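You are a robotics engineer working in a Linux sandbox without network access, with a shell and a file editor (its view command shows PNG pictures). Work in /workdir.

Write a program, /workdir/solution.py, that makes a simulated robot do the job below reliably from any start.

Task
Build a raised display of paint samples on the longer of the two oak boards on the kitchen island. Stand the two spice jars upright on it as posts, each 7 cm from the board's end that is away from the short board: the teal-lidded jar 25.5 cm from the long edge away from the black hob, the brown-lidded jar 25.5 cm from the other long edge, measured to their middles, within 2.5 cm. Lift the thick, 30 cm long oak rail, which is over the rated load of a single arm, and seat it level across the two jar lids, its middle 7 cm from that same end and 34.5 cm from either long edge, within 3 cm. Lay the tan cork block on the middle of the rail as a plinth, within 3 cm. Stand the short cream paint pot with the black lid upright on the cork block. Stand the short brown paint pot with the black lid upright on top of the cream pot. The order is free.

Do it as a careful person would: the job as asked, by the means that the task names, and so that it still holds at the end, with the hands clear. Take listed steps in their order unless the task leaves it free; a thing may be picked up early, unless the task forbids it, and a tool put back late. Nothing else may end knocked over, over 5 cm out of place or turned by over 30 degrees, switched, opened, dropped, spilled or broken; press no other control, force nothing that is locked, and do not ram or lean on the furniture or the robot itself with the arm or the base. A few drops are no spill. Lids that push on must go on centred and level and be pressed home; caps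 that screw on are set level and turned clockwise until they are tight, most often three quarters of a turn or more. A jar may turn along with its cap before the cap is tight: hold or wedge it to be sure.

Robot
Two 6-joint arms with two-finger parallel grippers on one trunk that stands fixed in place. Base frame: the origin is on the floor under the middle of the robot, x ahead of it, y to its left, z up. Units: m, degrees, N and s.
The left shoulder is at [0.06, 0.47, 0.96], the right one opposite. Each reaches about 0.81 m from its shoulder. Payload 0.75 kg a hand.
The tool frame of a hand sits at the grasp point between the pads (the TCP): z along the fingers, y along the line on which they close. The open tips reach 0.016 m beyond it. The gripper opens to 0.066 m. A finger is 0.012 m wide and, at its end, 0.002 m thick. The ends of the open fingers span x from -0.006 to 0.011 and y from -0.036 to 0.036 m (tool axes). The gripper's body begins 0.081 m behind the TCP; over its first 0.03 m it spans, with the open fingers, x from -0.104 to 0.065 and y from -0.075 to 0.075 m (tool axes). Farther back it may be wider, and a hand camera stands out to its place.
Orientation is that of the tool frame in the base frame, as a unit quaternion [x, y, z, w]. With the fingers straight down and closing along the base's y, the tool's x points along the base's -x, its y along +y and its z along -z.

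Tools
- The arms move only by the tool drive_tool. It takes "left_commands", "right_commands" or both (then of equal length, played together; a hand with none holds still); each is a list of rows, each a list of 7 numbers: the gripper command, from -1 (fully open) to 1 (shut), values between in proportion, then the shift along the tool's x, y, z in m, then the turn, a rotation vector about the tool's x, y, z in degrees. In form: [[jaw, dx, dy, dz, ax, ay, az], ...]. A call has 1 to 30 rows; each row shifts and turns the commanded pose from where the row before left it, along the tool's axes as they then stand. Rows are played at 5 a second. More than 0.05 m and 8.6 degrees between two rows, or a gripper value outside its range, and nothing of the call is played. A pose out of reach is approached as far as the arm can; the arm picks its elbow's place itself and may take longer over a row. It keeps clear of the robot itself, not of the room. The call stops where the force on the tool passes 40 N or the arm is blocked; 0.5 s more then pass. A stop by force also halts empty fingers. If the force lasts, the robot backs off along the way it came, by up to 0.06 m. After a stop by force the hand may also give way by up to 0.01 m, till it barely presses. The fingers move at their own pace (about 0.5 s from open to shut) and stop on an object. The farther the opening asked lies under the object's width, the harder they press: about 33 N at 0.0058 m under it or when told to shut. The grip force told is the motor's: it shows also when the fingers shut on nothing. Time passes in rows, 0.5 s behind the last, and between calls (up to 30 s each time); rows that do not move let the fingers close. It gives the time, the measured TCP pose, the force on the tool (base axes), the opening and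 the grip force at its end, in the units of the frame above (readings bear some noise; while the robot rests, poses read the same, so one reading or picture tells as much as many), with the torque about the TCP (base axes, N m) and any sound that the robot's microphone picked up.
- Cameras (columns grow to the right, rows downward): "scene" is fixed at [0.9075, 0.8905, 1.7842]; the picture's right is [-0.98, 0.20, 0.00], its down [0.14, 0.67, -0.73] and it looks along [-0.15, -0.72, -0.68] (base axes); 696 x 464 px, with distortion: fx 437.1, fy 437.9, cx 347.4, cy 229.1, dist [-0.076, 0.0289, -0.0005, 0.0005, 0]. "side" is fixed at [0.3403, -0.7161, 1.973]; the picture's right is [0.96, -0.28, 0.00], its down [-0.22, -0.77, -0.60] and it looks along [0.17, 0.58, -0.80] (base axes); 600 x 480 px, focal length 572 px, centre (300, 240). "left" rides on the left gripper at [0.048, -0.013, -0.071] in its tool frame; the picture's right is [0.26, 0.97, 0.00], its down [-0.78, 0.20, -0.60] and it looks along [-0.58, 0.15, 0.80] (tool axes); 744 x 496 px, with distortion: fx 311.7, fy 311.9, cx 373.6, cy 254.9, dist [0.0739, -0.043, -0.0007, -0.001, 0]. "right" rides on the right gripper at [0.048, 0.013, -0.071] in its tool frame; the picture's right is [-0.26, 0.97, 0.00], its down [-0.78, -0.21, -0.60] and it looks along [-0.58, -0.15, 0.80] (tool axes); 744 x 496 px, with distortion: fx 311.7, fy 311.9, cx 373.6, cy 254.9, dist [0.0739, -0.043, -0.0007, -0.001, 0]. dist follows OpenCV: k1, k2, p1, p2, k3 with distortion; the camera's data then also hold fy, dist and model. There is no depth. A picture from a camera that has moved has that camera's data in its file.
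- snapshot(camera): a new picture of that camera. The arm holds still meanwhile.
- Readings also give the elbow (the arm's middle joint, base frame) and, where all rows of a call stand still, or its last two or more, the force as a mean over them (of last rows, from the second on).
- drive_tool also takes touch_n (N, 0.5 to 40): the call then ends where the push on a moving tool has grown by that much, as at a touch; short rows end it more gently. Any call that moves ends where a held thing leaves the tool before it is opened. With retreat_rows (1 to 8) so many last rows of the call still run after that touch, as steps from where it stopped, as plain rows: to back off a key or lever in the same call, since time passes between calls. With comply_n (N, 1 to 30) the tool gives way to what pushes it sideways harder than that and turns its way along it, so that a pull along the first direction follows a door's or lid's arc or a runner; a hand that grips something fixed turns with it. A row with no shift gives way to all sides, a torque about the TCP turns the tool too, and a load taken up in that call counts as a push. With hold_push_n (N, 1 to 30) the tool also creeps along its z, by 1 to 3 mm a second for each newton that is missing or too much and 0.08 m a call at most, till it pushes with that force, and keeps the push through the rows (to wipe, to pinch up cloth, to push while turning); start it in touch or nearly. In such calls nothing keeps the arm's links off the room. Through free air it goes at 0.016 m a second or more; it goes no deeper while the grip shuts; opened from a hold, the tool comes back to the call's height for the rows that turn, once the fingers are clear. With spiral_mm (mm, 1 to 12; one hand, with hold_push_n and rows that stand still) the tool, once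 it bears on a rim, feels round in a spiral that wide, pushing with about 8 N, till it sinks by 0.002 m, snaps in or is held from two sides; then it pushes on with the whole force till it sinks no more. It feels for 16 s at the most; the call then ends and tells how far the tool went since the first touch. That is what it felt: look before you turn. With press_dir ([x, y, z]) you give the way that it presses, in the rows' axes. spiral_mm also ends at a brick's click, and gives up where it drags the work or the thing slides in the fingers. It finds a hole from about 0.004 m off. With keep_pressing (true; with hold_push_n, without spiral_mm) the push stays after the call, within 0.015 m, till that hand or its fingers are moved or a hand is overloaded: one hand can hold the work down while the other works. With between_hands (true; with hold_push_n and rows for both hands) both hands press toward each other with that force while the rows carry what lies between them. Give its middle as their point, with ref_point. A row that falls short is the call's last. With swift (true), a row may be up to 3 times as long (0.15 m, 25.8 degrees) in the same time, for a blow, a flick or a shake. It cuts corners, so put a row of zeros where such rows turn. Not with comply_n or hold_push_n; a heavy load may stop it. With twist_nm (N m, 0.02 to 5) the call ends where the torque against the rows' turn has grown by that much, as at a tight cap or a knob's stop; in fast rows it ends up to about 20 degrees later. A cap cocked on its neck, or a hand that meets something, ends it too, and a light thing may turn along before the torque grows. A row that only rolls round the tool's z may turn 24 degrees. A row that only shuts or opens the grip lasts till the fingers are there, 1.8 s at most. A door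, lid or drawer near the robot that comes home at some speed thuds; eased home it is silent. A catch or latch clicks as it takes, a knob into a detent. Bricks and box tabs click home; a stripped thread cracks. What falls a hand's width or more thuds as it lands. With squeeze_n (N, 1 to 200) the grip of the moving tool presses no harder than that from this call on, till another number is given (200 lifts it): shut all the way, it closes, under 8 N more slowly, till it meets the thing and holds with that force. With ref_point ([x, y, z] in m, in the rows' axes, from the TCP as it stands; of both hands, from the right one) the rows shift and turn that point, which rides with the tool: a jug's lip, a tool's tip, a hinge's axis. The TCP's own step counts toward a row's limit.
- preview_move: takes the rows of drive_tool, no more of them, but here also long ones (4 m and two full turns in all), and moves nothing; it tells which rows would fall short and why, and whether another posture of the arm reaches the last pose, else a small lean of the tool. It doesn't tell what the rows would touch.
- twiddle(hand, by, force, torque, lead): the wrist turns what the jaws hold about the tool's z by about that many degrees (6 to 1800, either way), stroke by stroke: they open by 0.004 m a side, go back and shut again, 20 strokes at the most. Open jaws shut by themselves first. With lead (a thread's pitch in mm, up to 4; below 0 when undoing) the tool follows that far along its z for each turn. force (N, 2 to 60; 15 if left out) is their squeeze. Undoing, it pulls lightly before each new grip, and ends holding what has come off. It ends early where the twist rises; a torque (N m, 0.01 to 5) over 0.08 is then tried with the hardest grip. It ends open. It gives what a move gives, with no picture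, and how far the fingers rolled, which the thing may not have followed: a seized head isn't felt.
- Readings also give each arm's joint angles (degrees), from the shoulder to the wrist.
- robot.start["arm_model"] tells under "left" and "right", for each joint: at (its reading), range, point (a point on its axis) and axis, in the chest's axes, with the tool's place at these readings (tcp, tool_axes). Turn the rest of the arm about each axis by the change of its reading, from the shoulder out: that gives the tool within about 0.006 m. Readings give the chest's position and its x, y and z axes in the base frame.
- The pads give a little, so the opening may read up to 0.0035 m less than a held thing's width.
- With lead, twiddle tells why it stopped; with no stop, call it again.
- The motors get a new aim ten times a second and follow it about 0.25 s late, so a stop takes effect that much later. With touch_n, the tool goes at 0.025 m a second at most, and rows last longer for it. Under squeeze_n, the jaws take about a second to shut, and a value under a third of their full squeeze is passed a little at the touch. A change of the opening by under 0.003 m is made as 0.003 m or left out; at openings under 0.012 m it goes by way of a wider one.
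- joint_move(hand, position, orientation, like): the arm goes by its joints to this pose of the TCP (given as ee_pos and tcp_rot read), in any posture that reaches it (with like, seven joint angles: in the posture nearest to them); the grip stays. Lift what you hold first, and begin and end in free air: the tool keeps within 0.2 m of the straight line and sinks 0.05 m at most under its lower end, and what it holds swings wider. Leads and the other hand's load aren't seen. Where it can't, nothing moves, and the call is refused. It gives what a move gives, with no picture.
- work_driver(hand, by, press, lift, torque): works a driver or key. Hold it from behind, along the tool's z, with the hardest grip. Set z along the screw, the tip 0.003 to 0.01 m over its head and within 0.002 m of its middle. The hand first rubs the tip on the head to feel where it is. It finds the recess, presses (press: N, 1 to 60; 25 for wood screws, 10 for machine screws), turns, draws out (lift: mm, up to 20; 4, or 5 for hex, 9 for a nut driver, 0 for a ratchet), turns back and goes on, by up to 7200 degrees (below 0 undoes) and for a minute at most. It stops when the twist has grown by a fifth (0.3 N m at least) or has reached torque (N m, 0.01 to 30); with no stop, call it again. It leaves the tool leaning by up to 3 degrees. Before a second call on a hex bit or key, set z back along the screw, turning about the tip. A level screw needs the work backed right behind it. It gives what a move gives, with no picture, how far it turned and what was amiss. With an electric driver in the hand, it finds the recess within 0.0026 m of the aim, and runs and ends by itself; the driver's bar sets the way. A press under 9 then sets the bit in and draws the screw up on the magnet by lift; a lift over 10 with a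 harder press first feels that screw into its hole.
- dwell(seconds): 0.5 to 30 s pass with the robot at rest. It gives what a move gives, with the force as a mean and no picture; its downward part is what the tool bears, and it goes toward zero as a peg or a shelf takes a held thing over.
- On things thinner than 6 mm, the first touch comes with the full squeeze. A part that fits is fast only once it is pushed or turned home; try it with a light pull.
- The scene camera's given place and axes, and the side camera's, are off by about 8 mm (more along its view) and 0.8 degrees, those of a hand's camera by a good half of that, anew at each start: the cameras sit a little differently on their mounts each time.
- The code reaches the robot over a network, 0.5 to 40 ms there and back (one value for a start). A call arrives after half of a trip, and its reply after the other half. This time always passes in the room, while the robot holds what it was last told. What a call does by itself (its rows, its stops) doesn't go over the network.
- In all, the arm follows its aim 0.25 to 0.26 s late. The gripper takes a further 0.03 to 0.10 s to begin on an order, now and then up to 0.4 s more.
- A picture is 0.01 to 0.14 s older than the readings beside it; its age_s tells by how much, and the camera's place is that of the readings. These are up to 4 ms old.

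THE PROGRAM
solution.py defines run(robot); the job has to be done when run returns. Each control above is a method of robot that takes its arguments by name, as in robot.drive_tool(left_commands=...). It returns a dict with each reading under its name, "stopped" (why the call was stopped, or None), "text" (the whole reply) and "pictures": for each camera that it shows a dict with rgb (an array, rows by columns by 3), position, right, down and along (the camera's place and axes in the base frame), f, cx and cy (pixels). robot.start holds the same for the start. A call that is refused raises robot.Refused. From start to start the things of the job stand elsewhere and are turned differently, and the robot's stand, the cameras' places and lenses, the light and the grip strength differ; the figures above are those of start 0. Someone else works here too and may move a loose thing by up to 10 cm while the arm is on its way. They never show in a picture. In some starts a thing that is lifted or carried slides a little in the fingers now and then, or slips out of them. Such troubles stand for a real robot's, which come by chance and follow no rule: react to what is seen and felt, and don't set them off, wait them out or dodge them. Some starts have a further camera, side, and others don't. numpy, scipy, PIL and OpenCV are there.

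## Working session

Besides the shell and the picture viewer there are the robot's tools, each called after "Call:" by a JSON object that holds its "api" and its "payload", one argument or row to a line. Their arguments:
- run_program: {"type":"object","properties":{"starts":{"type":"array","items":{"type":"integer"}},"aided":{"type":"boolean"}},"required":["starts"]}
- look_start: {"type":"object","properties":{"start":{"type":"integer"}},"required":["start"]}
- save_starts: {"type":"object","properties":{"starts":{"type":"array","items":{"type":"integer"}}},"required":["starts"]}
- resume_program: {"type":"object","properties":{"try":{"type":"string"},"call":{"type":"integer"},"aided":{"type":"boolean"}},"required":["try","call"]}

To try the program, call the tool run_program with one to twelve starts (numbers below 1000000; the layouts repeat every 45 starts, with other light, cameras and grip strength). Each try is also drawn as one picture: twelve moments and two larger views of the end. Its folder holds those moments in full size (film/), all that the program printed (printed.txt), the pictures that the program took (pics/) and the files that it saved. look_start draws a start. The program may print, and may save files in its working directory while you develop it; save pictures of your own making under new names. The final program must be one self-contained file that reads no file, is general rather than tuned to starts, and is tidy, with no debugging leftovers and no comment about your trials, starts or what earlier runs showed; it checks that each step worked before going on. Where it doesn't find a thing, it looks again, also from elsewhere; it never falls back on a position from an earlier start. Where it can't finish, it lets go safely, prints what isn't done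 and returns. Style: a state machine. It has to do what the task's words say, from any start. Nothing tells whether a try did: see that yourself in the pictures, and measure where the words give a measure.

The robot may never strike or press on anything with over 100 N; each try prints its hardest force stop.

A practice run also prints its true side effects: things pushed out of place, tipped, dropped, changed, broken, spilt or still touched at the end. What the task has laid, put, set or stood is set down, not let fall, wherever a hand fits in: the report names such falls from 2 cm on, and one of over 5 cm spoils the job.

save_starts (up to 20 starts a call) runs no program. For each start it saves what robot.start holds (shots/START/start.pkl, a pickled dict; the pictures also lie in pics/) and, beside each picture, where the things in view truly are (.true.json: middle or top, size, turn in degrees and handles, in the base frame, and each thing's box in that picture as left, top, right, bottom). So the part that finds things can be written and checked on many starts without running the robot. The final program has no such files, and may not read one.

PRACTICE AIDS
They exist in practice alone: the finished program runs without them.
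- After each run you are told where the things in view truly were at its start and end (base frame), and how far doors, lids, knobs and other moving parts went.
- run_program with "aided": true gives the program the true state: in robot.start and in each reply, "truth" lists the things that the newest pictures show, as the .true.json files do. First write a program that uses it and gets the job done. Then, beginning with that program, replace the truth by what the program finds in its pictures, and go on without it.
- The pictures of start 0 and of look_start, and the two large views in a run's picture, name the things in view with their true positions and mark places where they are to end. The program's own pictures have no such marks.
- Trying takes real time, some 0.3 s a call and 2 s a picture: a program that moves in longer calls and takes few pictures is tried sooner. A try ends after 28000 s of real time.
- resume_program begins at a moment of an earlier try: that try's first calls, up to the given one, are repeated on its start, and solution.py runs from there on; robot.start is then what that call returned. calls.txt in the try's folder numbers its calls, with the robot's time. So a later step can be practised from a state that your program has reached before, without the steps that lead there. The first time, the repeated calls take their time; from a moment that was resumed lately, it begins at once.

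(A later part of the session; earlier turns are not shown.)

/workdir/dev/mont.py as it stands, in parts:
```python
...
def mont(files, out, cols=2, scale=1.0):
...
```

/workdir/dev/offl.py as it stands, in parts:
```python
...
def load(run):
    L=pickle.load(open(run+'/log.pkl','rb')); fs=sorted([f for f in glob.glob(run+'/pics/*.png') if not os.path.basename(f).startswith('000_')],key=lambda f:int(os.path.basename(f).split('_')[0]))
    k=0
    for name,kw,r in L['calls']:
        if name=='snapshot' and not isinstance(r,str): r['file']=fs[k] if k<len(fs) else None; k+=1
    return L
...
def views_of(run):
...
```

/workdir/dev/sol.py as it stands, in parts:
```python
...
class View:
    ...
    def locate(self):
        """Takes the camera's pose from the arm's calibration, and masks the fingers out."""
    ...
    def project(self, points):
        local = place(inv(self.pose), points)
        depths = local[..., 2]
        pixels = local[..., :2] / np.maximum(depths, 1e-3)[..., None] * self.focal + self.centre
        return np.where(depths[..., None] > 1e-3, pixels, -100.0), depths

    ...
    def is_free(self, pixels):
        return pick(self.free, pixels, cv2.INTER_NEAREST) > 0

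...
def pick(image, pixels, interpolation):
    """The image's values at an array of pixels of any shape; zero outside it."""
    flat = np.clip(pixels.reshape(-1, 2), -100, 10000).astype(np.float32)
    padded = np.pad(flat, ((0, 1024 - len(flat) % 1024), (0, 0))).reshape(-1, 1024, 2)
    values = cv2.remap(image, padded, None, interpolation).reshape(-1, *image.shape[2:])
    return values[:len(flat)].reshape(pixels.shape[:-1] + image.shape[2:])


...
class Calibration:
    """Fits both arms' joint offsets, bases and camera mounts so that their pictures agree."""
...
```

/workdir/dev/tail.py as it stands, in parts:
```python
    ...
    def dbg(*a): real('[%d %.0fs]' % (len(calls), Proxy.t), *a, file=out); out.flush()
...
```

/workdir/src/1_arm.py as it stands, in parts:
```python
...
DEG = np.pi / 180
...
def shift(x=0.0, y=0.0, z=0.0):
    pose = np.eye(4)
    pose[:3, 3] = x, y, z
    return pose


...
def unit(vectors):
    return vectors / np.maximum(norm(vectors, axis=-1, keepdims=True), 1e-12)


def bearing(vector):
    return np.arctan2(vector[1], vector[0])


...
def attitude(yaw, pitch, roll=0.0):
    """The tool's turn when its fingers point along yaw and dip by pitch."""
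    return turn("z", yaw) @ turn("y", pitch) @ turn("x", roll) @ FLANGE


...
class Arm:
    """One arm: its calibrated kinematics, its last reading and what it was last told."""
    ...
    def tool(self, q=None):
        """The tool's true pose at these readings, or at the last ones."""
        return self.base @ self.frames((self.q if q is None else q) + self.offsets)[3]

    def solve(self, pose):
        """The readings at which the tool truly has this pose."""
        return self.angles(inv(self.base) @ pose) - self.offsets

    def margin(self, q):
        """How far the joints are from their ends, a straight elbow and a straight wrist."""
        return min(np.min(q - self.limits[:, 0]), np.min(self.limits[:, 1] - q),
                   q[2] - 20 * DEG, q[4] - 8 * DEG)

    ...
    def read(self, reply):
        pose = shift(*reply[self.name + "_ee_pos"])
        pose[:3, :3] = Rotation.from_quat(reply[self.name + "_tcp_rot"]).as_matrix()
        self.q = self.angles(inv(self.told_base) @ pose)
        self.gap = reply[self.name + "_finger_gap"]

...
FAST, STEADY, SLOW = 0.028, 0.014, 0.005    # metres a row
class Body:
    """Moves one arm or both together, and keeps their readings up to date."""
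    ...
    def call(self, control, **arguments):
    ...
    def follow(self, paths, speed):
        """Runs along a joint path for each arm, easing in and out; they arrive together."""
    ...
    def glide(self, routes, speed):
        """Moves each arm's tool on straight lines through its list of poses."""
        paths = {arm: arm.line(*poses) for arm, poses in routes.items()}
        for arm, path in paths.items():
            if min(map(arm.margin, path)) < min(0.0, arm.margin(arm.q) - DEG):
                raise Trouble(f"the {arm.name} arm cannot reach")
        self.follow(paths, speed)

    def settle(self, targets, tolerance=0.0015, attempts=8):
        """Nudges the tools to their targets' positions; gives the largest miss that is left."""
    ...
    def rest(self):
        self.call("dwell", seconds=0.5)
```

```bash
cd /workdir; cat src/1_arm.py
```

```text
"""Builds a raised display of paint samples on the long oak board.

The arms read their own poses some millimetres and degrees wrong, so the program first calibrates
both of them on their own pictures of the room. From then on it works in the board's frame: the
origin lies on the board's top in the middle of its near end, x runs along the board, y to the left
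and z up. Things are measured by fitting their outlines to the pictures of the hand cameras.
A state machine (Job) picks the next step from what it sees, and checks each step before the next.

Poses are 4 x 4 matrices, lengths are in metres, and angles are in radians unless they are named.
"""
import itertools
from dataclasses import dataclass

import cv2
import numpy as np
from numpy.linalg import inv, norm
from scipy import ndimage
from scipy.spatial.transform import Rotation

DEG = np.pi / 180
UP = np.array([0.0, 0.0, 1.0])


class Trouble(Exception):
    """A step did not go as planned."""


# ------------------------------------------------------------------------------------------ poses

def shift(x=0.0, y=0.0, z=0.0):
    pose = np.eye(4)
    pose[:3, 3] = x, y, z
    return pose


def turn(axis, angle):
    i, j = {"x": (1, 2), "y": (2, 0), "z": (0, 1)}[axis]
    pose = np.eye(4)
    pose[i, i] = pose[j, j] = np.cos(angle)
    pose[j, i] = np.sin(angle)
    pose[i, j] = -pose[j, i]
    return pose


def twist(vector):
    """The pose for a shift and a rotation vector."""
    pose = shift(*vector[:3])
    pose[:3, :3] = cv2.Rodrigues(np.array(vector[3:], float))[0]
    return pose


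def step_between(a, b):
    """The shift and the rotation vector that lead from a to b, in the axes of a."""
    change = inv(a) @ b
    return np.r_[change[:3, 3], Rotation.from_matrix(change[:3, :3]).as_rotvec()]


def blend(a, b, share):
    return a @ twist(step_between(a, b) * share)


def place(pose, points):
    return np.asarray(points) @ pose[:3, :3].T + pose[:3, 3]


def unit(vectors):
    return vectors / np.maximum(norm(vectors, axis=-1, keepdims=True), 1e-12)


def bearing(vector):
    return np.arctan2(vector[1], vector[0])


def wrapped(angle, period=2 * np.pi):
    return (angle + period / 2) % period - period / 2


FLANGE = turn("y", 90 * DEG)


def attitude(yaw, pitch, roll=0.0):
    """The tool's turn when its fingers point along yaw and dip by pitch."""
    return turn("z", yaw) @ turn("y", pitch) @ turn("x", roll) @ FLANGE


# ------------------------------------------------------------------------------------------- arms

UPPER_ARM = np.array([0.05955, 0.0, 0.3])
FOREARM = 0.3
HAND = 0.1997
OPENING = 0.066
OPEN, SHUT = -1.0, 1.0
FRICTION = np.array([0.16, 0.87, 0.36, 0.13, 0.17, 0.2]) * DEG    # how far a moving joint trails
GIVE = np.array([0.0, 0.21, 0.25, 0.7, 1.5, 0.0]) * DEG           # how far it yields to 1 N m
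OWN_WEIGHT = np.array([0.0, 10.5, 5.0, 2.0, 0.7, 0.0])            # as N at the tool, joint by joint


class Arm:
    """One arm: its calibrated kinematics, its last reading and what it was last told."""

    def __init__(self, name, start):
        model = start["arm_model"][name]
        self.name = name
        self.side = 1.0 if name == "left" else -1.0
        self.limits = np.delete(np.array(model["range"]), 2, axis=0) * DEG
        self.told_base = shift(*np.round(np.add(start["chest position"], model["point"][1]), 3))
        self.base = self.told_base
        self.offsets = np.zeros(6)
        self.q = self.gap = None
        self.read(start)
        self.told_mount = inv(self.told_tool(self.q)) @ camera_pose(start["pictures"][name])
        self.mount = self.told_mount
        self.command = self.q
        self.command_known = False
        self.lead = np.zeros(6)
        self.trim = np.zeros(6)
        self.jaw = OPEN
        self.load = 0.0

    def frames(self, q):
        """Shoulder, elbow, wrist and tool, in the frame of the arm's base."""
        shoulder = turn("z", -self.side * q[0]) @ turn("y", q[1])
        elbow = shoulder @ shift(*UPPER_ARM) @ turn("y", q[2] - 90 * DEG)
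        wrist = elbow @ shift(FOREARM) @ turn("x", -self.side * q[3]) @ turn("y", q[4])
        return shoulder, elbow, wrist, wrist @ shift(HAND) @ turn("x", -self.side * q[5]) @ FLANGE

    def angles(self, tool):
        """The joint angles for a tool pose in the frame of the arm's base."""
        wrist = place(tool, [0, 0, -HAND])
        upper, crank = norm(UPPER_ARM), np.arctan2(UPPER_ARM[0], UPPER_ARM[2])
        cosine = (wrist @ wrist - upper ** 2 - FOREARM ** 2) / (2 * upper * FOREARM)
        bend = np.arccos(np.clip(cosine, -1, 1))
        lean = (np.arctan2(norm(wrist[:2]), wrist[2])
                - np.arctan2(FOREARM * np.sin(bend), upper + FOREARM * np.cos(bend)))
        rest = (turn("z", bearing(wrist)) @ turn("y", lean + bend - 90 * DEG)).T @ tool @ FLANGE.T
        return np.array([-self.side * bearing(wrist), lean - crank, bend + crank,
                         -self.side * np.arctan2(rest[1, 0], -rest[2, 0]),
                         np.arccos(np.clip(rest[0, 0], -1, 1)),
                         -self.side * np.arctan2(rest[0, 1], rest[0, 2])])

    def told_tool(self, q):
        """The tool's pose as the robot tells it at these readings."""
        return self.told_base @ self.frames(q)[3]

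    def tool(self, q=None):
        """The tool's true pose at these readings, or at the last ones."""
        return self.base @ self.frames((self.q if q is None else q) + self.offsets)[3]

    def solve(self, pose):
        """The readings at which the tool truly has this pose."""
        return self.angles(inv(self.base) @ pose) - self.offsets

    def margin(self, q):
        """How far the joints are from their ends, a straight elbow and a straight wrist."""
        return min(np.min(q - self.limits[:, 0]), np.min(self.limits[:, 1] - q),
                   q[2] - 20 * DEG, q[4] - 8 * DEG)

    def levers(self, q):
        """The tool's shift per turn of each joint (3 x 6)."""
        here = self.tool(q)[:3, 3]
        return np.array([(self.tool(q + dq)[:3, 3] - here) / 1e-4 for dq in np.eye(6) * 1e-4]).T

    def read(self, reply):
        pose = shift(*reply[self.name + "_ee_pos"])
        pose[:3, :3] = Rotation.from_quat(reply[self.name + "_tcp_rot"]).as_matrix()
        self.q = self.angles(inv(self.told_base) @ pose)
        self.gap = reply[self.name + "_finger_gap"]

    def aim(self, q, motion):
        """The command that brings the soft joints to q, against weight and friction."""
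        self.lead = np.clip(self.lead + motion / (0.15 * DEG), -1, 1)
        sag = -GIVE * (OWN_WEIGHT + self.load) * self.levers(q)[2]
        command = q - sag + FRICTION * self.lead + self.trim
        return np.clip(command, self.limits[:, 0] + DEG, self.limits[:, 1] - DEG)

    def nudge(self, miss):
        """The command that shifts the resting tool by a few millimetres."""
        shares = np.array([1.0, 0.7, 1.0, 1.0, 1.4, 0.0])
        levers = self.levers(self.q) * shares
        dq = shares * (levers.T @ np.linalg.solve(levers @ levers.T + 0.002 * np.eye(3), miss))
        dq = np.clip(0.85 * dq, -1.5 * DEG, 1.5 * DEG)
        lead = np.clip(self.lead + np.clip(dq / (0.15 * DEG), -1, 1), -1, 1)
        command = self.command + dq + FRICTION * (lead - self.lead)
        self.lead, self.trim = lead, self.trim + 0.5 * dq
        return command

    def row_to(self, command):
        step = step_between(self.told_tool(self.command), self.told_tool(command))
        self.command = command
        return [self.jaw, *step[:3].tolist(), *(step[3:] / DEG).tolist()]

    def line(self, *poses):
        """A joint path from here through these poses, with the tool on straight lines."""
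        path, last = [self.q], self.tool()
        for pose in poses:
            step = step_between(last, pose)
            count = int(max(norm(step[:3]) / 0.01, norm(step[3:]) / (4 * DEG))) + 1
            path += [self.solve(last @ twist(step * k / count)) for k in range(1, count + 1)]
            last = pose


def camera_pose(picture):
    pose = shift(*picture["position"])
    axes = np.array([picture["right"], picture["down"], picture["along"]]).T
    pose[:3, :3] = Rotation.from_matrix(axes).as_matrix()
    return pose


FAST, STEADY, SLOW = 0.028, 0.014, 0.005    # metres a row


class Body:
    """Moves one arm or both together, and keeps their readings up to date."""

    def __init__(self, robot):
        self.robot = robot
        self.left, self.right = self.arms = [Arm(name, robot.start) for name in ("left", "right")]

    def call(self, control, **arguments):
        try:
            reply = getattr(self.robot, control)(**arguments)
        except self.robot.Refused as refusal:
            reply = {"stopped": f"{control} was refused: {refusal}"}
        for arm in self.arms:
            if arm.name + "_ee_pos" in reply:
                arm.read(reply)
        if reply["stopped"]:
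            for arm in self.arms:
                if arm.name + "_commands" in arguments:
                    arm.command_known = False
            raise Trouble(reply["stopped"])
        return reply

    def take_command(self, arm):
        """Tells the arm to stay where it is, so that it is known where its next rows begin."""
        arm.lead, arm.trim = np.zeros(6), np.zeros(6)
        arm.command = arm.aim(arm.q, 0.0)
        pose = arm.told_tool(arm.command)
        self.call("joint_move", hand=arm.name, position=pose[:3, 3].tolist(),
                  orientation=Rotation.from_matrix(pose[:3, :3]).as_quat().tolist(),
                  like=np.insert(arm.command / DEG, 2, 0.0).tolist())
        arm.command_known = True

    def play(self, commands, **options):
        """Sends equally long lists of joint commands, one list for each arm."""
        rows = {arm.name + "_commands": [arm.row_to(command) for command in series]
                for arm, series in commands.items()}
        for first in range(0, max(map(len, rows.values())), 30):
            self.call("drive_tool", **{key: series[first:first + 30]
                                       for key, series in rows.items()}, **options)

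    def prepare(self, arms):
        for arm in arms:
            if not arm.command_known:
                self.take_command(arm)

    def follow(self, paths, speed):
        """Runs along a joint path for each arm, easing in and out; they arrive together."""
        self.prepare(paths)
        progress = {}
        for arm, path in paths.items():
            tools = [arm.tool(q) for q in path]
            steps = np.array([step_between(a, b) for a, b in zip(tools, tools[1:])])
            lengths = np.maximum(norm(steps[:, :3], axis=1), 0.27 * norm(steps[:, 3:], axis=1))
            lengths = np.maximum(lengths, 0.15 * np.abs(np.diff(path, axis=0)).max(axis=1))
            progress[arm] = np.r_[0, np.cumsum(lengths + 1e-9)]
        count = int(max(marks[-1] for marks in progress.values()) / speed) + 4
        paces = np.minimum(np.minimum(np.arange(1, count + 1) / 2, np.arange(count, 0, -1) / 4), 1)
        shares = np.r_[0, np.cumsum(paces)] / paces.sum()
        commands = {}
        for arm, marks in progress.items():
            qs = np.array([np.interp(shares * marks[-1], marks, joint) for joint in paths[arm].T]).T
            if marks[-1] > 0.1:
                arm.trim = np.zeros(6)
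            commands[arm] = [arm.aim(q, q - last) for last, q in zip(qs, qs[1:])]
        self.play(commands)

    def glide(self, routes, speed):
        """Moves each arm's tool on straight lines through its list of poses."""
        paths = {arm: arm.line(*poses) for arm, poses in routes.items()}
        for arm, path in paths.items():
            if min(map(arm.margin, path)) < min(0.0, arm.margin(arm.q) - DEG):
                raise Trouble(f"the {arm.name} arm cannot reach")
        self.follow(paths, speed)

    def settle(self, targets, tolerance=0.0015, attempts=8):
        """Nudges the tools to their targets' positions; gives the largest miss that is left."""
        self.prepare(targets)
        for attempt in range(attempts + 1):
            misses = {arm: (pose - arm.tool())[:3, 3] for arm, pose in targets.items()}
            sizes = {arm: norm(miss * [1, 1, 0.5]) for arm, miss in misses.items()}
            if max(sizes.values()) < tolerance or attempt == attempts:
                break
            self.play({arm: [arm.nudge(misses[arm])] for arm in targets if sizes[arm] >= tolerance})
        return max(sizes.values())

    def grip(self, arms, jaw, **options):
        self.prepare(arms)
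        for arm in arms:
            arm.jaw = jaw
        self.play({arm: [arm.command] * 5 for arm in arms}, **options)

    def rest(self):
        self.call("dwell", seconds=0.5)
```

```bash
cd /workdir; cat src/2_view.py; cat dev/build.sh dev/tail.py dev/offl.py dev/mont.py dev/exp1.py
```

```text
# --------------------------------------------------------------------------------------- pictures

# Sections through a finger, from its tip back: z, least x, greatest x, thickness.
FINGER = np.array([[0.016, -0.003, 0.009, 0.002], [-0.045, -0.024, 0.028, 0.022],
                   [-0.07, -0.032, 0.034, 0.032]])


class View:
    """A picture of a hand camera, freed of distortion, with the readings at which it was taken."""

    def __init__(self, arm, picture):
        self.arm = arm
        self.gap = arm.gap
        self.q = arm.angles(inv(arm.told_base) @ camera_pose(picture) @ inv(arm.told_mount))
        self.focal = np.array([picture["f"], picture.get("fy", picture["f"])])
        self.centre = np.array([picture["cx"], picture["cy"]])
        lens = np.array([[self.focal[0], 0, self.centre[0]], [0, self.focal[1], self.centre[1]],
                         [0, 0, 1]])
        rgb = np.ascontiguousarray(picture["rgb"], np.uint8)
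        maps = cv2.initUndistortRectifyMap(lens, np.array(picture.get("dist", [0.0] * 5), float),
                                           None, lens, rgb.shape[1::-1], cv2.CV_32FC1)
        self.rgb = cv2.remap(rgb, *maps, cv2.INTER_CUBIC)
        self.frame = cv2.remap(np.ones(rgb.shape[:2], np.uint8), *maps, cv2.INTER_NEAREST)
        self.other_arm = np.zeros((0, 4))
        self.wood = np.full(3, 200.0)
        self.pose = self.free = None
        self.locate()

    def locate(self):
        """Takes the camera's pose from the arm's calibration, and masks the fingers out."""
        self.pose = self.arm.tool(self.q) @ self.arm.mount
        free = self.frame.copy()
        for side in (-1, 1):
            corners = np.array([[x, side * (self.gap / 2 + y), z] for z, low, high, thick in FINGER
                                for x in (low, high) for y in (0, thick)])
            points = np.linspace(corners[:, None], corners[None], 12).reshape(-1, 3)
            pixels, depths = self.project(place(self.arm.tool(self.q), points))
            hull = cv2.convexHull(pixels[depths > 0.004].astype(np.int32))
            cv2.fillConvexPoly(free, hull, 0)
        self.free = cv2.erode(free, np.ones((11, 11), np.uint8), borderValue=0)

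    def project(self, points):
        local = place(inv(self.pose), points)
        depths = local[..., 2]
        pixels = local[..., :2] / np.maximum(depths, 1e-3)[..., None] * self.focal + self.centre
        return np.where(depths[..., None] > 1e-3, pixels, -100.0), depths

    def rays(self, pixels):
        """Unit rays in the camera's own frame."""
        return unit(np.c_[(pixels - self.centre) / self.focal, np.ones(len(pixels))])

    def is_free(self, pixels):
        return pick(self.free, pixels, cv2.INTER_NEAREST) > 0

    def colours(self, pixels):
        """Colours as multiples of the board's, which takes out brightness and colour cast."""
        return (pick(self.rgb, pixels, cv2.INTER_LINEAR) / self.wood).astype(np.float32)


def pick(image, pixels, interpolation):
    """The image's values at an array of pixels of any shape; zero outside it."""
    flat = np.clip(pixels.reshape(-1, 2), -100, 10000).astype(np.float32)
    padded = np.pad(flat, ((0, 1024 - len(flat) % 1024), (0, 0))).reshape(-1, 1024, 2)
    values = cv2.remap(image, padded, None, interpolation).reshape(-1, *image.shape[2:])
    return values[:len(flat)].reshape(pixels.shape[:-1] + image.shape[2:])


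# ------------------------------------------------------------------------------------ calibration

def match_features(views):
    """Pairs of rays that meet the same spot of the room: two view numbers and two rays each."""
    sift = cv2.SIFT_create(1400, contrastThreshold=0.01, enable_precise_upscale=True)
    features = []
    for view in views:
        points, codes = sift.detectAndCompute(view.rgb[..., 1:].mean(axis=2).astype(np.uint8),
                                              cv2.erode(view.free, np.ones((15, 15), np.uint8)))
        if codes is None or len(codes) < 20:
            raise Trouble(f"the {view.arm.name} camera shows nothing")
        features.append((view.rays(np.array([point.pt for point in points])),
                         np.sqrt(codes / np.maximum(codes.sum(axis=1, keepdims=True), 1))))
    pairs, rays = [np.zeros((0, 2), int)], [np.zeros((0, 2, 3))]
    for i, j in itertools.combinations(range(len(views)), 2):
        (rays_i, codes_i), (rays_j, codes_j) = features[i], features[j]
        normals = unit(np.cross(rays_i @ views[i].pose[:3, :3].T,
                                (views[j].pose - views[i].pose)[:3, 3]))
        possible = np.abs(np.float32(normals @ views[j].pose[:3, :3]) @ np.float32(rays_j.T)) < 0.3
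        likeness = codes_i @ codes_j.T * possible
        mine, theirs = np.arange(len(rays_i)), likeness.argmax(axis=1)
        mutual, best = likeness.argmax(axis=0)[theirs] == mine, likeness[mine, theirs]
        likeness[mine, theirs] = 0
        good = mutual & (1 - best < 0.6 * (1 - likeness.max(axis=1)))
        if good.sum() < 12:
            continue
        a, b = rays_i[good], rays_j[theirs[good]]
        _, agree = cv2.findEssentialMat(a[:, :2] / a[:, 2:], b[:, :2] / b[:, 2:], np.eye(3),
                                        cv2.USAC_MAGSAC, 0.999, 0.006)
        if agree is not None and agree.sum() >= 12:
            rays.append(np.stack([a, b], axis=1)[agree.ravel() > 0])
            pairs.append(np.tile([i, j], (len(rays[-1]), 1)))
    return np.concatenate(pairs), np.concatenate(rays)


class Calibration:
    """Fits both arms' joint offsets, bases and camera mounts so that their pictures agree."""

    SPREAD = np.tile(np.r_[np.array([0.01, 1.5, 2, 3, 3, 3]) * DEG,
                           0.006, 0.006, 0.002, 0.4 * DEG, 0.4 * DEG, 1.5 * DEG,
                           0.005, 0.005, 0.008, 0.5 * DEG, 0.5 * DEG, 0.3 * DEG], 2)

    def __init__(self, arms, views):
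        self.arms, self.views = arms, views
        self.pairs, self.rays = match_features(views)
        self.on_board = np.zeros(len(self.pairs), bool)
        self.board_height = 0.0

    def world_rays(self, guess):
        """Sets the arms to a guess, given in units of SPREAD; gives the rays' origins and ways."""
        for arm, part in zip(self.arms, (guess * self.SPREAD).reshape(2, 3, 6)):
            arm.offsets = part[0]
            arm.base = shift(z=-self.board_height) @ arm.told_base @ twist(part[1])
            arm.mount = arm.told_mount @ twist(part[2])
        poses = np.array([view.arm.tool(view.q) @ view.arm.mount for view in self.views])
        return (poses[:, :3, 3][self.pairs],
                np.einsum("nkij,nkj->nki", poses[:, :3, :3][self.pairs], self.rays))

    def misfit(self, guess):
        """By what angle paired rays miss each other, and miss a common spot of the board's top."""
        origins, ways = self.world_rays(guess)
        normals = np.cross((origins[:, 1] - origins[:, 0])[:, None], ways)
        skew = (normals[:, 0] * ways[:, 1]).sum(axis=1) / np.sqrt((normals ** 2).sum(axis=(1, 2)))
        origins, ways, normals = (part[self.on_board] for part in (origins, ways, normals))
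        spots = origins[:, 0] - ways[:, 0] * origins[:, 0, 2:] / ways[:, 0, 2:]
        slip = np.cross(unit(spots - origins[:, 1]), ways[:, 1])
        return np.r_[skew, 0.7 * (slip * unit(normals[:, 1])).sum(axis=1)]

    def improve(self, guess, scales):
        for scale in scales:
            misfit = self.misfit(guess)
            slopes = np.array([(self.misfit(guess + step) - misfit) / 1e-3
                               for step in 1e-3 * np.eye(len(guess))])
            weighted = slopes / (scale + misfit ** 2 / scale) ** 2
            guess = guess - np.linalg.solve(weighted @ slopes.T + np.eye(len(guess)),
                                            weighted @ misfit + guess)
        return guess

    def find_board_top(self, guess):
        """Marks the ray pairs that meet on the largest level surface within the arms' reach."""
        origins, ways = self.world_rays(guess)
        across = np.cross(ways[:, 0], ways[:, 1])
        ranges = ((np.cross(origins[:, 1] - origins[:, 0], ways[:, 1]) * across).sum(axis=1)
                  / np.maximum((across ** 2).sum(axis=1), 1e-9))
        spots = origins[:, 0] + ways[:, 0] * ranges[:, None]
        near = ((norm(across, axis=1) > 0.15) & (ranges > 0.1) & (ranges < 0.6)
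                & (ways[:, :, 2].max(axis=1) < -0.4))
        if near.sum() < 100:
            raise Trouble("the pictures show too little of the board")
        ground = np.c_[spots[:, :2], np.ones(len(spots))]
        triples = np.random.default_rng(0).choice(np.flatnonzero(near), (500, 3))
        planes = (np.linalg.pinv(ground[triples]) @ spots[triples][..., 2:])[..., 0]
        votes = (np.abs(planes @ ground[near].T - spots[near, 2]) < 0.002).sum(axis=1)
        plane = planes[np.argmax(votes * (norm(planes[:, :2], axis=1) < 3 * DEG))]
        self.on_board = near & (np.abs(ground @ plane - spots[:, 2]) < 0.004)
        self.board_height += np.median(spots[self.on_board, 2])

    def run(self):
        """Calibrates the arms, with z = 0 on the board's top."""
        if len(self.pairs) < 500:
            raise Trouble("the pictures have too little in common")
        guess = self.improve(np.zeros(len(self.SPREAD)), np.geomspace(0.08, 0.002, 12))
        for _ in range(2):
            self.find_board_top(guess)
            guess = self.improve(guess, [0.003, 0.002, 0.002])
        if np.median(np.abs(self.misfit(guess))) > 0.002 or self.on_board.sum() < 100:
            raise Trouble("the pictures do not agree")
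        for view in self.views:
            view.locate()


#!/bin/bash
cd /workdir; cat src/[1-9]_*.py "$@" > solution.py; cat src/[1-9]_*.py > dev/sol.py; python3 -m py_compile solution.py && wc -l solution.py


# ---- development recorder
_run = run
def run(robot):
    import pickle, sys, io, traceback, time, builtins
    calls = []; out = open('log.txt', 'w'); real = builtins.print
    def strip(r):
        r = dict(r); r['pictures'] = {c: {k: v for k, v in p.items() if k != 'rgb'} for c, p in r.get('pictures', {}).items()}; return r
    class Proxy:
        Refused = robot.Refused; start = robot.start; t = 0.0; truth = robot.start.get('truth')
        def __getattr__(self, name):
            def f(**kw):
                try: r = getattr(robot, name)(**kw)
                except robot.Refused as e:
                    calls.append((name, kw, str(e))); raise
                calls.append((name, kw, strip(r))); Proxy.t = r.get('t', Proxy.t)
                if name == 'snapshot': Proxy.truth = r.get('truth')
                return r
            return f
    def dbg(*a): real('[%d %.0fs]' % (len(calls), Proxy.t), *a, file=out); out.flush()
    def both(*a): dbg('PRINT', *a); real(*a)
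    globals().update(dbg=dbg, print=both, PROXY=Proxy)
    np.set_printoptions(precision=4, suppress=True, linewidth=200)
    try:
        if 'install_debug' in globals(): install_debug()
        _run(Proxy())
    except Exception:
        both(traceback.format_exc()[-1500:])
    pickle.dump(dict(start=strip(robot.start), calls=calls), open('log.pkl', 'wb')); out.close()
import sys,pickle,glob,time,os; sys.path.insert(0,'/workdir/dev')
from sol import *
import sol
from mont import mont
np.set_printoptions(precision=2,suppress=True,linewidth=200)
def load(run):
    L=pickle.load(open(run+'/log.pkl','rb')); fs=sorted([f for f in glob.glob(run+'/pics/*.png') if not os.path.basename(f).startswith('000_')],key=lambda f:int(os.path.basename(f).split('_')[0]))
    k=0
    for name,kw,r in L['calls']:
        if name=='snapshot' and not isinstance(r,str): r['file']=fs[k] if k<len(fs) else None; k+=1
    return L
def picture(r,cam):
    p=dict(r['pictures'][cam]); p['rgb']=cv2.imread(r['file'])[...,::-1]; return p
def views_of(run):
    L=load(run); arms=[Arm(h,L['start']) for h in ('left','right')]; V=[]
    for name,kw,r in L['calls']:
        if isinstance(r,str): continue
        if name=='snapshot':
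            a=arms[kw['camera']=='right']; v=View(a,picture(r,a.name)); v.qs=[x.q for x in arms]; V.append(v)
        else:
            for a in arms: a.read(r)
    return L,arms,V
import sys, cv2, numpy as np
def mont(files, out, cols=2, scale=1.0):
    ims=[cv2.imread(f) if isinstance(f,str) else f for f in files]
    ims=[cv2.resize(i,None,fx=scale,fy=scale,interpolation=cv2.INTER_AREA if scale<1 else cv2.INTER_CUBIC) for i in ims]
    h=max(i.shape[0] for i in ims); w=max(i.shape[1] for i in ims)
    rows=(len(ims)+cols-1)//cols
    M=np.zeros((rows*h,cols*w,3),np.uint8)
    for k,i in enumerate(ims):
        r,c=divmod(k,cols); M[r*h:r*h+i.shape[0],c*w:c*w+i.shape[1]]=i
    cv2.imwrite(out,M)
if __name__=='__main__':
    mont(sys.argv[4:],sys.argv[1],int(sys.argv[2]),float(sys.argv[3]))
SURVEY=[(0.27,0.30,1.17,10,82,0),(0.30,0.16,1.19,35,78,-25),(0.37,0.17,1.13,45,80,50),(0.40,0.24,1.13,35,85,-75),(0.50,0.26,1.15,30,66,100),
        (0.46,0.38,1.13,10,85,80),(0.34,0.42,1.12,10,80,45),(0.27,0.27,1.08,30,58,0),(0.30,0.20,1.12,45,35,0),(0.36,0.24,1.14,75,35,-80),(0.47,0.24,1.16,75,25,-90),(0.36,0.28,1.15,30,70,130)]
def survey_pose(arm,k):
    x,y,z,yaw,pitch,roll=SURVEY[k]; s=arm.side
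    return shift(x,0.05+s*y,z)@attitude(-s*yaw*DEG,pitch*DEG,s*roll*DEG)
def run(robot):
    body=Body(robot)
    def go(ps):
        body.follow({a:np.linspace(a.q,a.solve(p),12) for a,p in ps.items()},FAST)
    def err(ps): return [((a.tool()-p)[:3,3]*1000).round(1) for a,p in ps.items()]
    def shots():
        body.rest()
        for a in body.arms: body.call('snapshot',camera=a.name)
    for k in range(len(SURVEY)):
        ps={a:survey_pose(a,k) for a in body.arms}; go(ps); dbg('survey',*err(ps)); shots(); dbg('     rested',*err(ps))
    rng=np.random.default_rng(0)
    for k in range(8):
        ps={}
        for a in body.arms:
            p=np.array([rng.uniform(.36,.5),0.05+a.side*rng.uniform(.16,.33),1.15]); ps[a]=shift(*p)@attitude(bearing(p-a.base[:3,3]),rng.uniform(45,75)*DEG)
        go(ps); dbg('go',*err(ps))
        for j in range(2):
            ps={a:p@shift(0,0,0.025) for a,p in ps.items()}; body.glide({a:[p] for a,p in ps.items()},SLOW); dbg(' glide',*err(ps))
            for i in range(6):
                if body.settle(ps,0.0012,0)<0.0012: break
                body.settle(ps,0.0012,1); dbg('    settle',*err(ps))
        shots()
```

```bash
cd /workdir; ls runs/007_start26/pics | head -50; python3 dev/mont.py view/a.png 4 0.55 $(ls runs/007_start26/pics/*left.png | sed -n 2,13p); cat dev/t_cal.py
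```

```text
000_left.json
000_left.png
000_right.json
000_right.png
000_scene.json
000_scene.png
000_side.json
000_side.png
006_left.json
006_left.png
007_right.json
007_right.png
010_left.json
010_left.png
011_right.json
011_right.png
015_left.json
015_left.png
016_right.json
016_right.png
020_left.json
020_left.png
021_right.json
021_right.png
026_left.json
026_left.png
027_right.json
027_right.png
031_left.json
031_left.png
032_right.json
032_right.png
035_left.json
035_left.png
036_right.json
036_right.png
040_left.json
040_left.png
041_right.json
041_right.png
044_left.json
044_left.png
045_right.json
045_right.png
049_left.json
049_left.png
050_right.json
050_right.png
053_left.json
053_left.png
from offl import *
for run in sys.argv[1:]:
    L,arms,V=views_of(run); res=[]
    b=np.array([t for t in L['start']['truth'] if t['name']=='long oak board'][0]['top'])-[.539,.01,0]
    Q={a:[a.solve(shift(*p)@attitude(bearing(p-a.base[:3,3]),pi*DEG)) for p,pi in ((b+[.055,.3*a.side,.02],60),(b+[.055,.3*a.side,.03],30),(b+[.07,0,.16],50),(b+[.07,0,.25],25))] for a in arms}
    for vs in (V[:24],V,V[0:24:4]+V[1:24:4]+V[24:]):
        for a in arms: a.base=a.told_base; a.offsets=np.zeros(6); a.mount=a.told_mount
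        for v in V: v.locate()
        t=time.process_time(); c=Calibration(arms,vs); t1=time.process_time(); c.run()
        side=np.array([v.arm.side for v in vs])[c.pairs].sum(1)
        print(run,'%.0f %.0fs'%(t1-t,time.process_time()-t1),[(int((side==s).sum()),int((c.on_board&(side==s)).sum())) for s in (2,0,-2)],'%.4f'%c.board_height,*[a.offsets[1:]/DEG for a in arms])
        res.append(np.array([a.tool(q)[:3,3] for a in arms for q in Q[a]]))
    for r in res[1:]:
        d=(r-res[0]); d[:,:2]-=d[:,:2].mean(0); print((d*1000).round(1).T)
```

View /workdir/view/a.png

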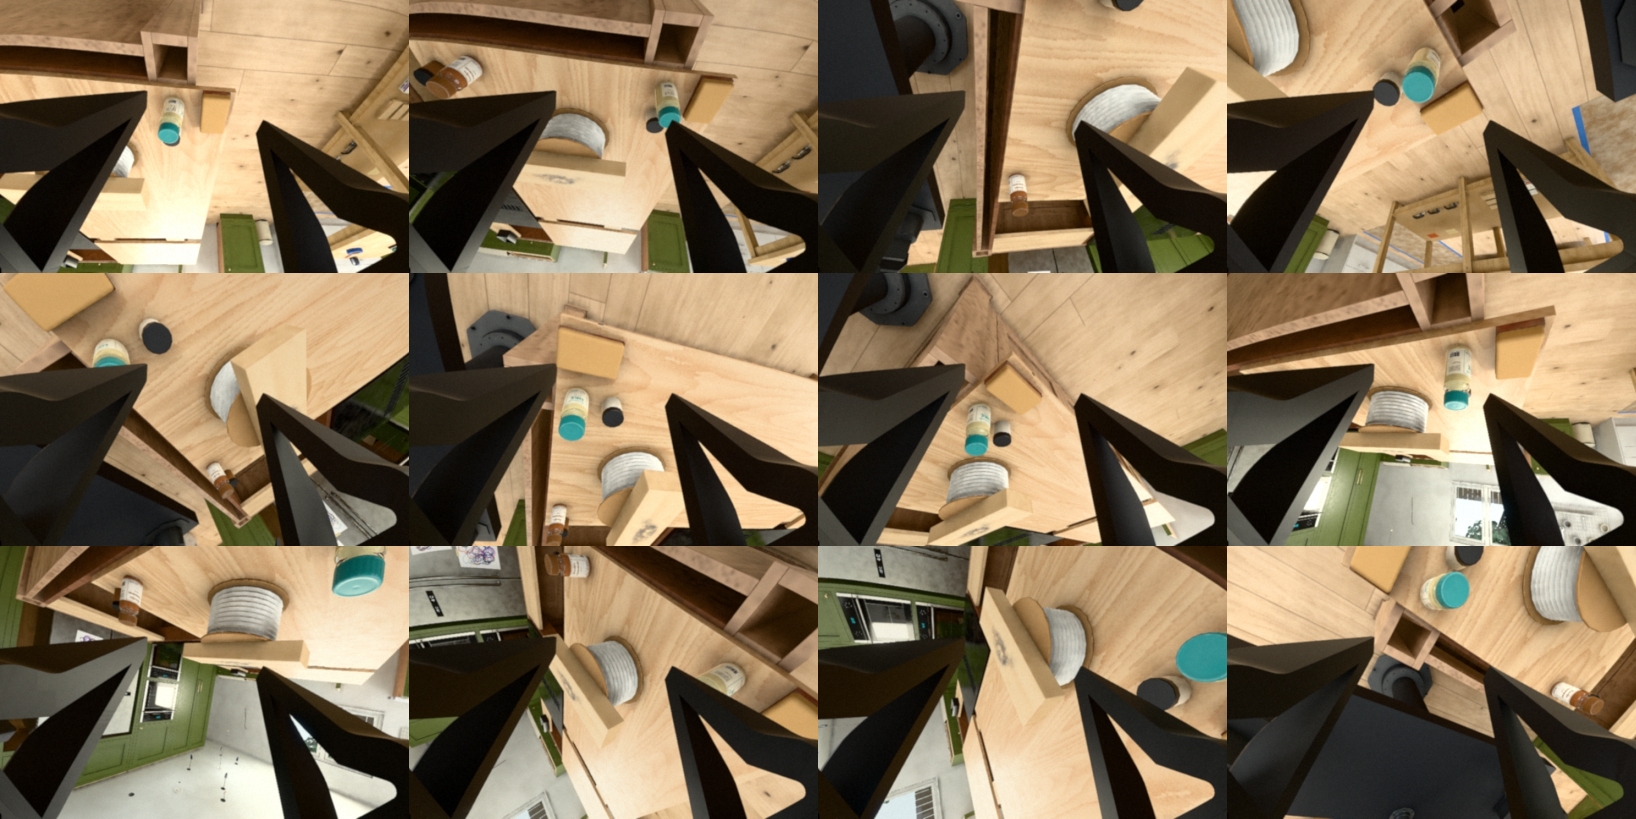

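```bash
cd /workdir; python3 dev/mont.py view/b.png 4 0.55 $(ls runs/007_start26/pics/*right.png | sed -n 2,13p)
cat > dev/cache.py <<'E'
from offl import *
def cached(run,n=24):
    L,arms,V=views_of(run); f=run+'/cal.pkl'
    if not os.path.exists(f):
        Calibration(arms,V[:n]).run(); pickle.dump([(a.base,a.offsets,a.mount) for a in arms],open(f,'wb'))
    for a,(b,o,m) in zip(arms,pickle.load(open(f,'rb'))): a.base,a.offsets,a.mount=b,o,m
    for v in V: v.locate()
    return L,arms,V
E
cat > dev/t_ortho.py <<'E'
from cache import *
ims=[]
for run in sys.argv[1:]:
    L,arms,V=cached(run)
    xs=np.arange(0.25,0.85,0.0015); ys=np.arange(0.6,-0.5,-0.0015)
    P=np.stack([*np.meshgrid(xs[::-1],ys,indexing='ij'),np.zeros((len(xs),len(ys)))],-1)
    S=[]
    for v in V[:24]:
        px,d=v.project(P); c=pick(v.rgb,px,cv2.INTER_LINEAR).astype(np.float32); c[~v.is_free(px)]=np.nan
        c[unit(v.pose[:3,3]-P)[...,2]<0.45]=np.nan
        S.append(c)
    M=np.nan_to_num(np.nanmedian(S,0)).astype(np.uint8); ims.append(M[...,::-1])
mont(ims,'/workdir/view/a.png',2)
E
cd dev; python3 t_ortho.py ../runs/007_start{1,26,40} 2>&1 | tail -3
```

```text
/workdir/dev/t_ortho.py:12: RuntimeWarning: All-NaN slice encountered
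  M=np.nan_to_num(np.nanmedian(S,0)).astype(np.uint8); ims.append(M[...,::-1])
```

View /workdir/view/b.png

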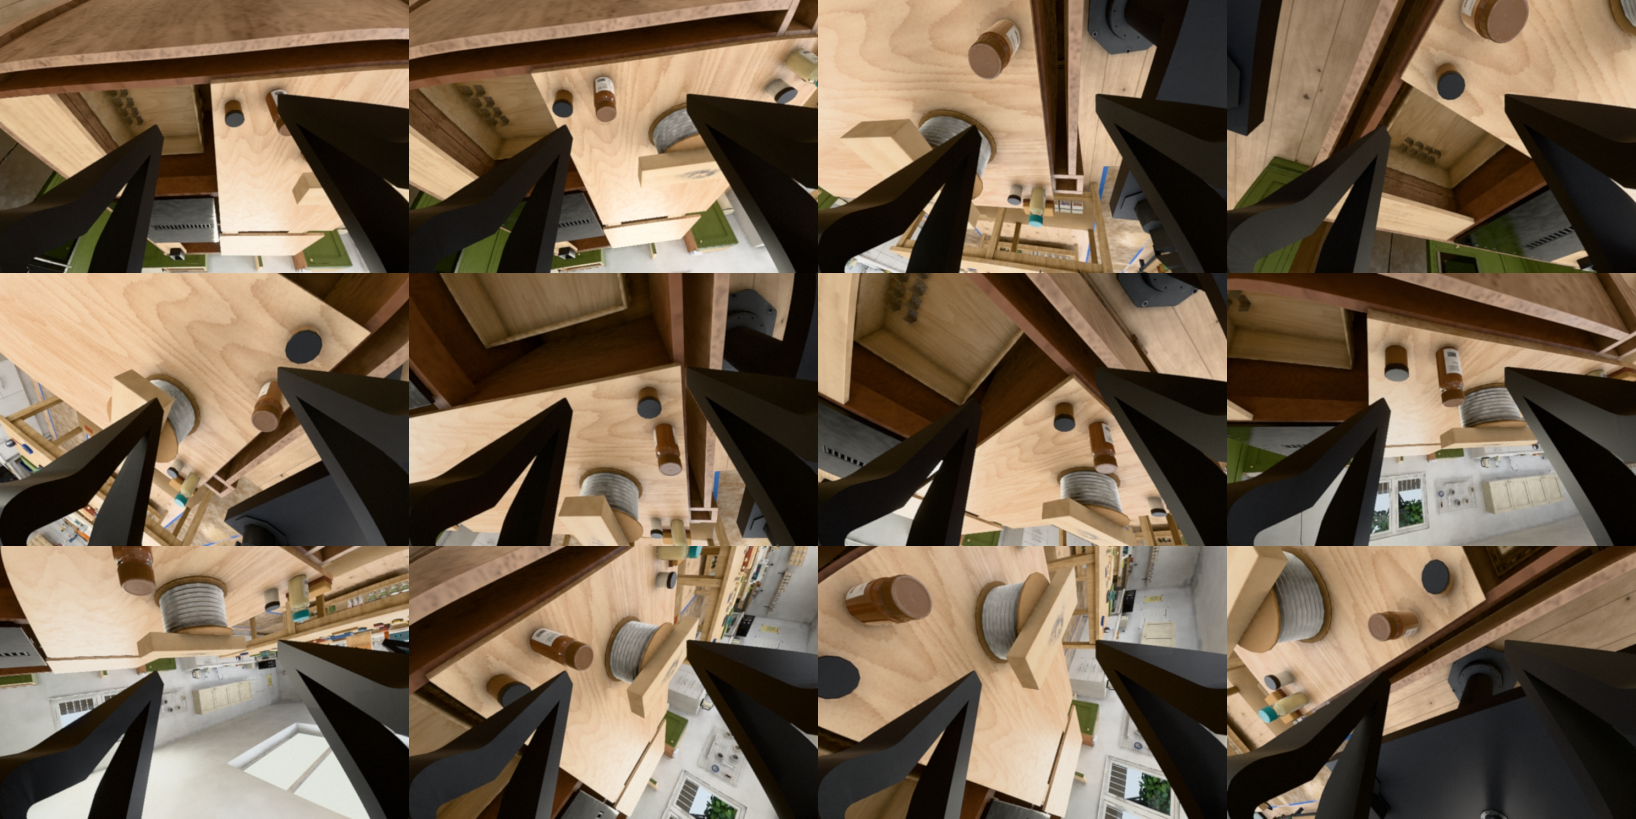

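View /workdir/view/a.png

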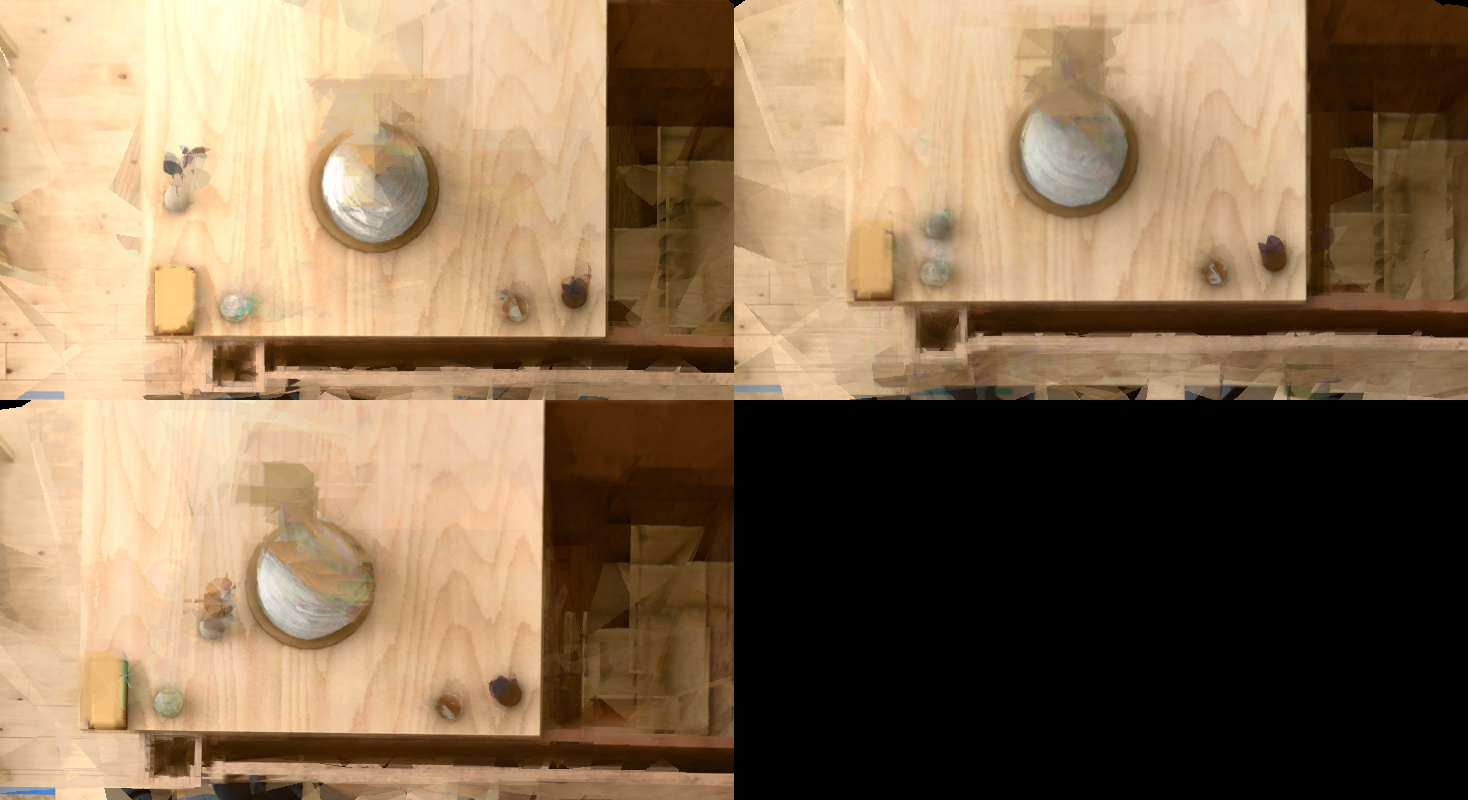

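```bash
cd /workdir; cat > dev/exp2.py <<'E'
SURVEY=[(0.27,0.05,0.30,1.17,10,82,0),(0.30,0.05,0.16,1.19,35,78,-25),(0.37,0.05,0.17,1.13,45,80,50),(0.40,0.05,0.24,1.13,35,85,-75),(0.50,0.05,0.26,1.15,30,66,100),
        (0.46,0.05,0.38,1.13,10,85,80),(0.34,0.05,0.42,1.12,10,80,45),(0.27,0.05,0.27,1.08,30,58,0),(0.30,0.05,0.20,1.12,45,35,0),(0.36,0.05,0.24,1.14,75,35,-80),(0.47,0.05,0.24,1.16,75,25,-90),(0.36,0.05,0.28,1.15,30,70,130),
        (0.37,0.22,0.21,1.11,45,52,75),(0.37,-0.19,0.21,1.11,45,52,75)]
def survey_pose(arm,k):
    x,c,y,z,yaw,pitch,roll=SURVEY[k]; s=arm.side
    return shift(x,c+s*y,z)@attitude(-s*yaw*DEG,pitch*DEG,s*roll*DEG)
def run(robot):
    body=Body(robot)
    def go(ps):
        body.follow({a:np.linspace(a.q,a.solve(p),12) for a,p in ps.items()},FAST)
    def err(ps): return [((a.tool()-p)[:3,3]*1000).round(1) for a,p in ps.items()]
    def shots():
        body.rest()
        for a in body.arms: body.call('snapshot',camera=a.name)
    for k in range(len(SURVEY)):
        ps={a:survey_pose(a,k) for a in body.arms}; go(ps); dbg('survey',*err(ps)); shots(); dbg('     rested',*err(ps))
    rng=np.random.default_rng(int(abs(robot.start['left_ee_pos'][0])*1e4))
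    for k in range(3):
        ps={}
        for a in body.arms:
            p=np.array([rng.uniform(.36,.5),0.05+a.side*rng.uniform(.16,.33),1.15]); ps[a]=shift(*p)@attitude(bearing(p-a.base[:3,3]),rng.uniform(35,65)*DEG)
        go(ps); dbg('go',*err(ps))
        for j in range(2):
            ps={a:p@shift(0,0,0.025) for a,p in ps.items()}; body.glide({a:[p] for a,p in ps.items()},SLOW); dbg(' glide',*err(ps))
            for i in range(6):
                if body.settle(ps,0.0012,0)<0.0012: break
                body.settle(ps,0.0012,1); dbg('    settle',*err(ps))
E
bash dev/build.sh dev/exp2.py dev/tail.py; cd dev; python3 - <<'E'
from offl import *
exec(open('exp2.py').read())
L=load('../runs/007_start26'); arms=[Arm(h,L['start']) for h in ('left','right')]
for k in range(len(SURVEY)):
    print(k,*[(a.solve(survey_pose(a,k))/DEG).round(0) for a in arms],[round(a.margin(a.solve(survey_pose(a,k)))/DEG) for a in arms])
print(arms[0].limits/DEG, arms[1].limits/DEG)
E
```

```text
542 solution.py
0 [ 32. -23.  92.  -3. 104.  21.] [ 50. -11.  81.  -5. 104.  38.] [22, 22]
1 [ 49.  -4.  70.  -3. 102.  38.] [ 59.  15.  45.  -5. 109.  46.] [24, 17]
2 [ 38.   2.  74.   1.  93. -57.] [ 49.  18.  52.  -1. 100. -46.] [33, 26]
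3 [28.  3. 73.  1. 99. 68.] [ 40.  16.  55.  -0. 104.  80.] [27, 22]
4 [  18.    8.   66.    5.   83. -112.] [ 31.  18.  52.  -0.  87. -99.] [43, 32]
5 [  6.   7.  68.   0. 100. -84.] [ 20.  12.  61.  -1. 102. -71.] [26, 24]
6 [ -1. -20. 100.   2.  91. -56.] [ 21. -17.  97.  -2.  90. -34.] [35, 36]
7 [ 39. -40. 126.  -6.  62.  11.] [ 59. -24. 116. -17.  61.  34.] [52, 53]
8 [ 40. -38. 128.   7.  36.  -9.] [ 59. -22. 117. -21.  33.  26.] [28, 25]
9 [  5. -19. 111.  54.  73.   0.] [ 25. -14. 106.  48.  57.  14.] [53, 49]
10 [ 1.  1. 92. 65. 74.  4.] [16.  4. 89. 62. 61. 12.] [52, 53]
11 [  24.  -16.   92.    2.   84. -136.] [  41.   -6.   82.   -4.   84. -120.] [39, 42]
12 [ -12.  -25.  113.   33.   72. -137.] [ 60.  19.  62. -11.  62. -58.] [38, 42]
13 [ 58.  13.  71. -10.  59. -59.] [  -4.  -26.  114.   30.   68. -130.] [51, 45]
[[-175.  175.]
 [-104.   70.]
 [   2.  178.]
 [-175.  175.]
 [-105.  126.]
 [-175.  175.]] [[-175.  175.]
 [-104.   70.]
 [   2.  178.]
 [-175.  175.]
 [-105.  126.]
 [-175.  175.]]
```

```bash
cd /workdir/dev; python3 - <<'E'
from offl import *
L,arms,V=views_of('../runs/007_start26')
res=[]
U,W=np.meshgrid(np.arange(.005,.2,.01),np.arange(-.2,.2,.01)); ok=np.hypot(U-.225,W)>.11; P=np.c_[U[ok],W[ok],0*U[ok]]
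for x,y,z,yaw,pitch,roll in itertools.product((.33,.38,.43),(0.02,.07,.12),(1.10,),(35,55),(45,55,65,75),(-150,-90,-45,0,45,90,150)):
    sc=[];mg=[]
    for a,v in zip(arms,V[:2]):
        s=a.side; p=shift(x,.03+s*y,z)@attitude(-s*yaw*DEG,pitch*DEG,s*roll*DEG); q=a.solve(p); mg.append(min(a.margin(q),q[2]-35*DEG)); v.pose=p@a.mount
        w=[]
        for b in ((.345,-.01),(.395,.09),(.345,.14)):
            X=P+[*b,.904]; px,d=v.project(X); r=v.pose[:3,3]-X; w.append(v.is_free(px)*unit(r)[:,2]**2/norm(r,axis=1)**2)
        sc.append(np.array(w))
    if min(mg)>5*DEG: res.append((np.minimum(*sc).mean(1).min(),x,y,z,yaw,pitch,roll,round(min(mg)/DEG)))
for r in sorted(res)[::-1][:15]: print(r)
E
```

```text
(np.float64(5.867064684663226), 0.43, 0.02, 1.1, 55, 55, -150, 11)
(np.float64(5.224325808235251), 0.38, 0.02, 1.1, 55, 45, -150, 23)
(np.float64(5.177517291665333), 0.43, 0.02, 1.1, 55, 45, -150, 29)
(np.float64(4.57635062222109), 0.38, 0.02, 1.1, 55, 55, -150, 23)
(np.float64(4.40598454836812), 0.43, 0.07, 1.1, 35, 55, -150, 5)
(np.float64(4.089577495292063), 0.43, 0.07, 1.1, 55, 55, -150, 28)
(np.float64(4.038618535408274), 0.43, 0.07, 1.1, 35, 65, 150, 8)
(np.float64(3.9401371486290335), 0.38, 0.07, 1.1, 55, 45, -150, 28)
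(np.float64(3.9205617476195873), 0.33, 0.02, 1.1, 55, 65, -90, 18)
(np.float64(3.8075076217259682), 0.43, 0.07, 1.1, 55, 45, -150, 36)
(np.float64(3.794510010433679), 0.43, 0.07, 1.1, 55, 65, 150, 10)
(np.float64(3.6328722971826135), 0.38, 0.02, 1.1, 35, 55, -90, 20)
(np.float64(3.5593845798889423), 0.43, 0.07, 1.1, 35, 65, -150, 8)
(np.float64(3.52433087588775), 0.38, 0.07, 1.1, 35, 65, 150, 22)
(np.float64(3.41598658527483), 0.38, 0.07, 1.1, 35, 55, 150, 36)
```

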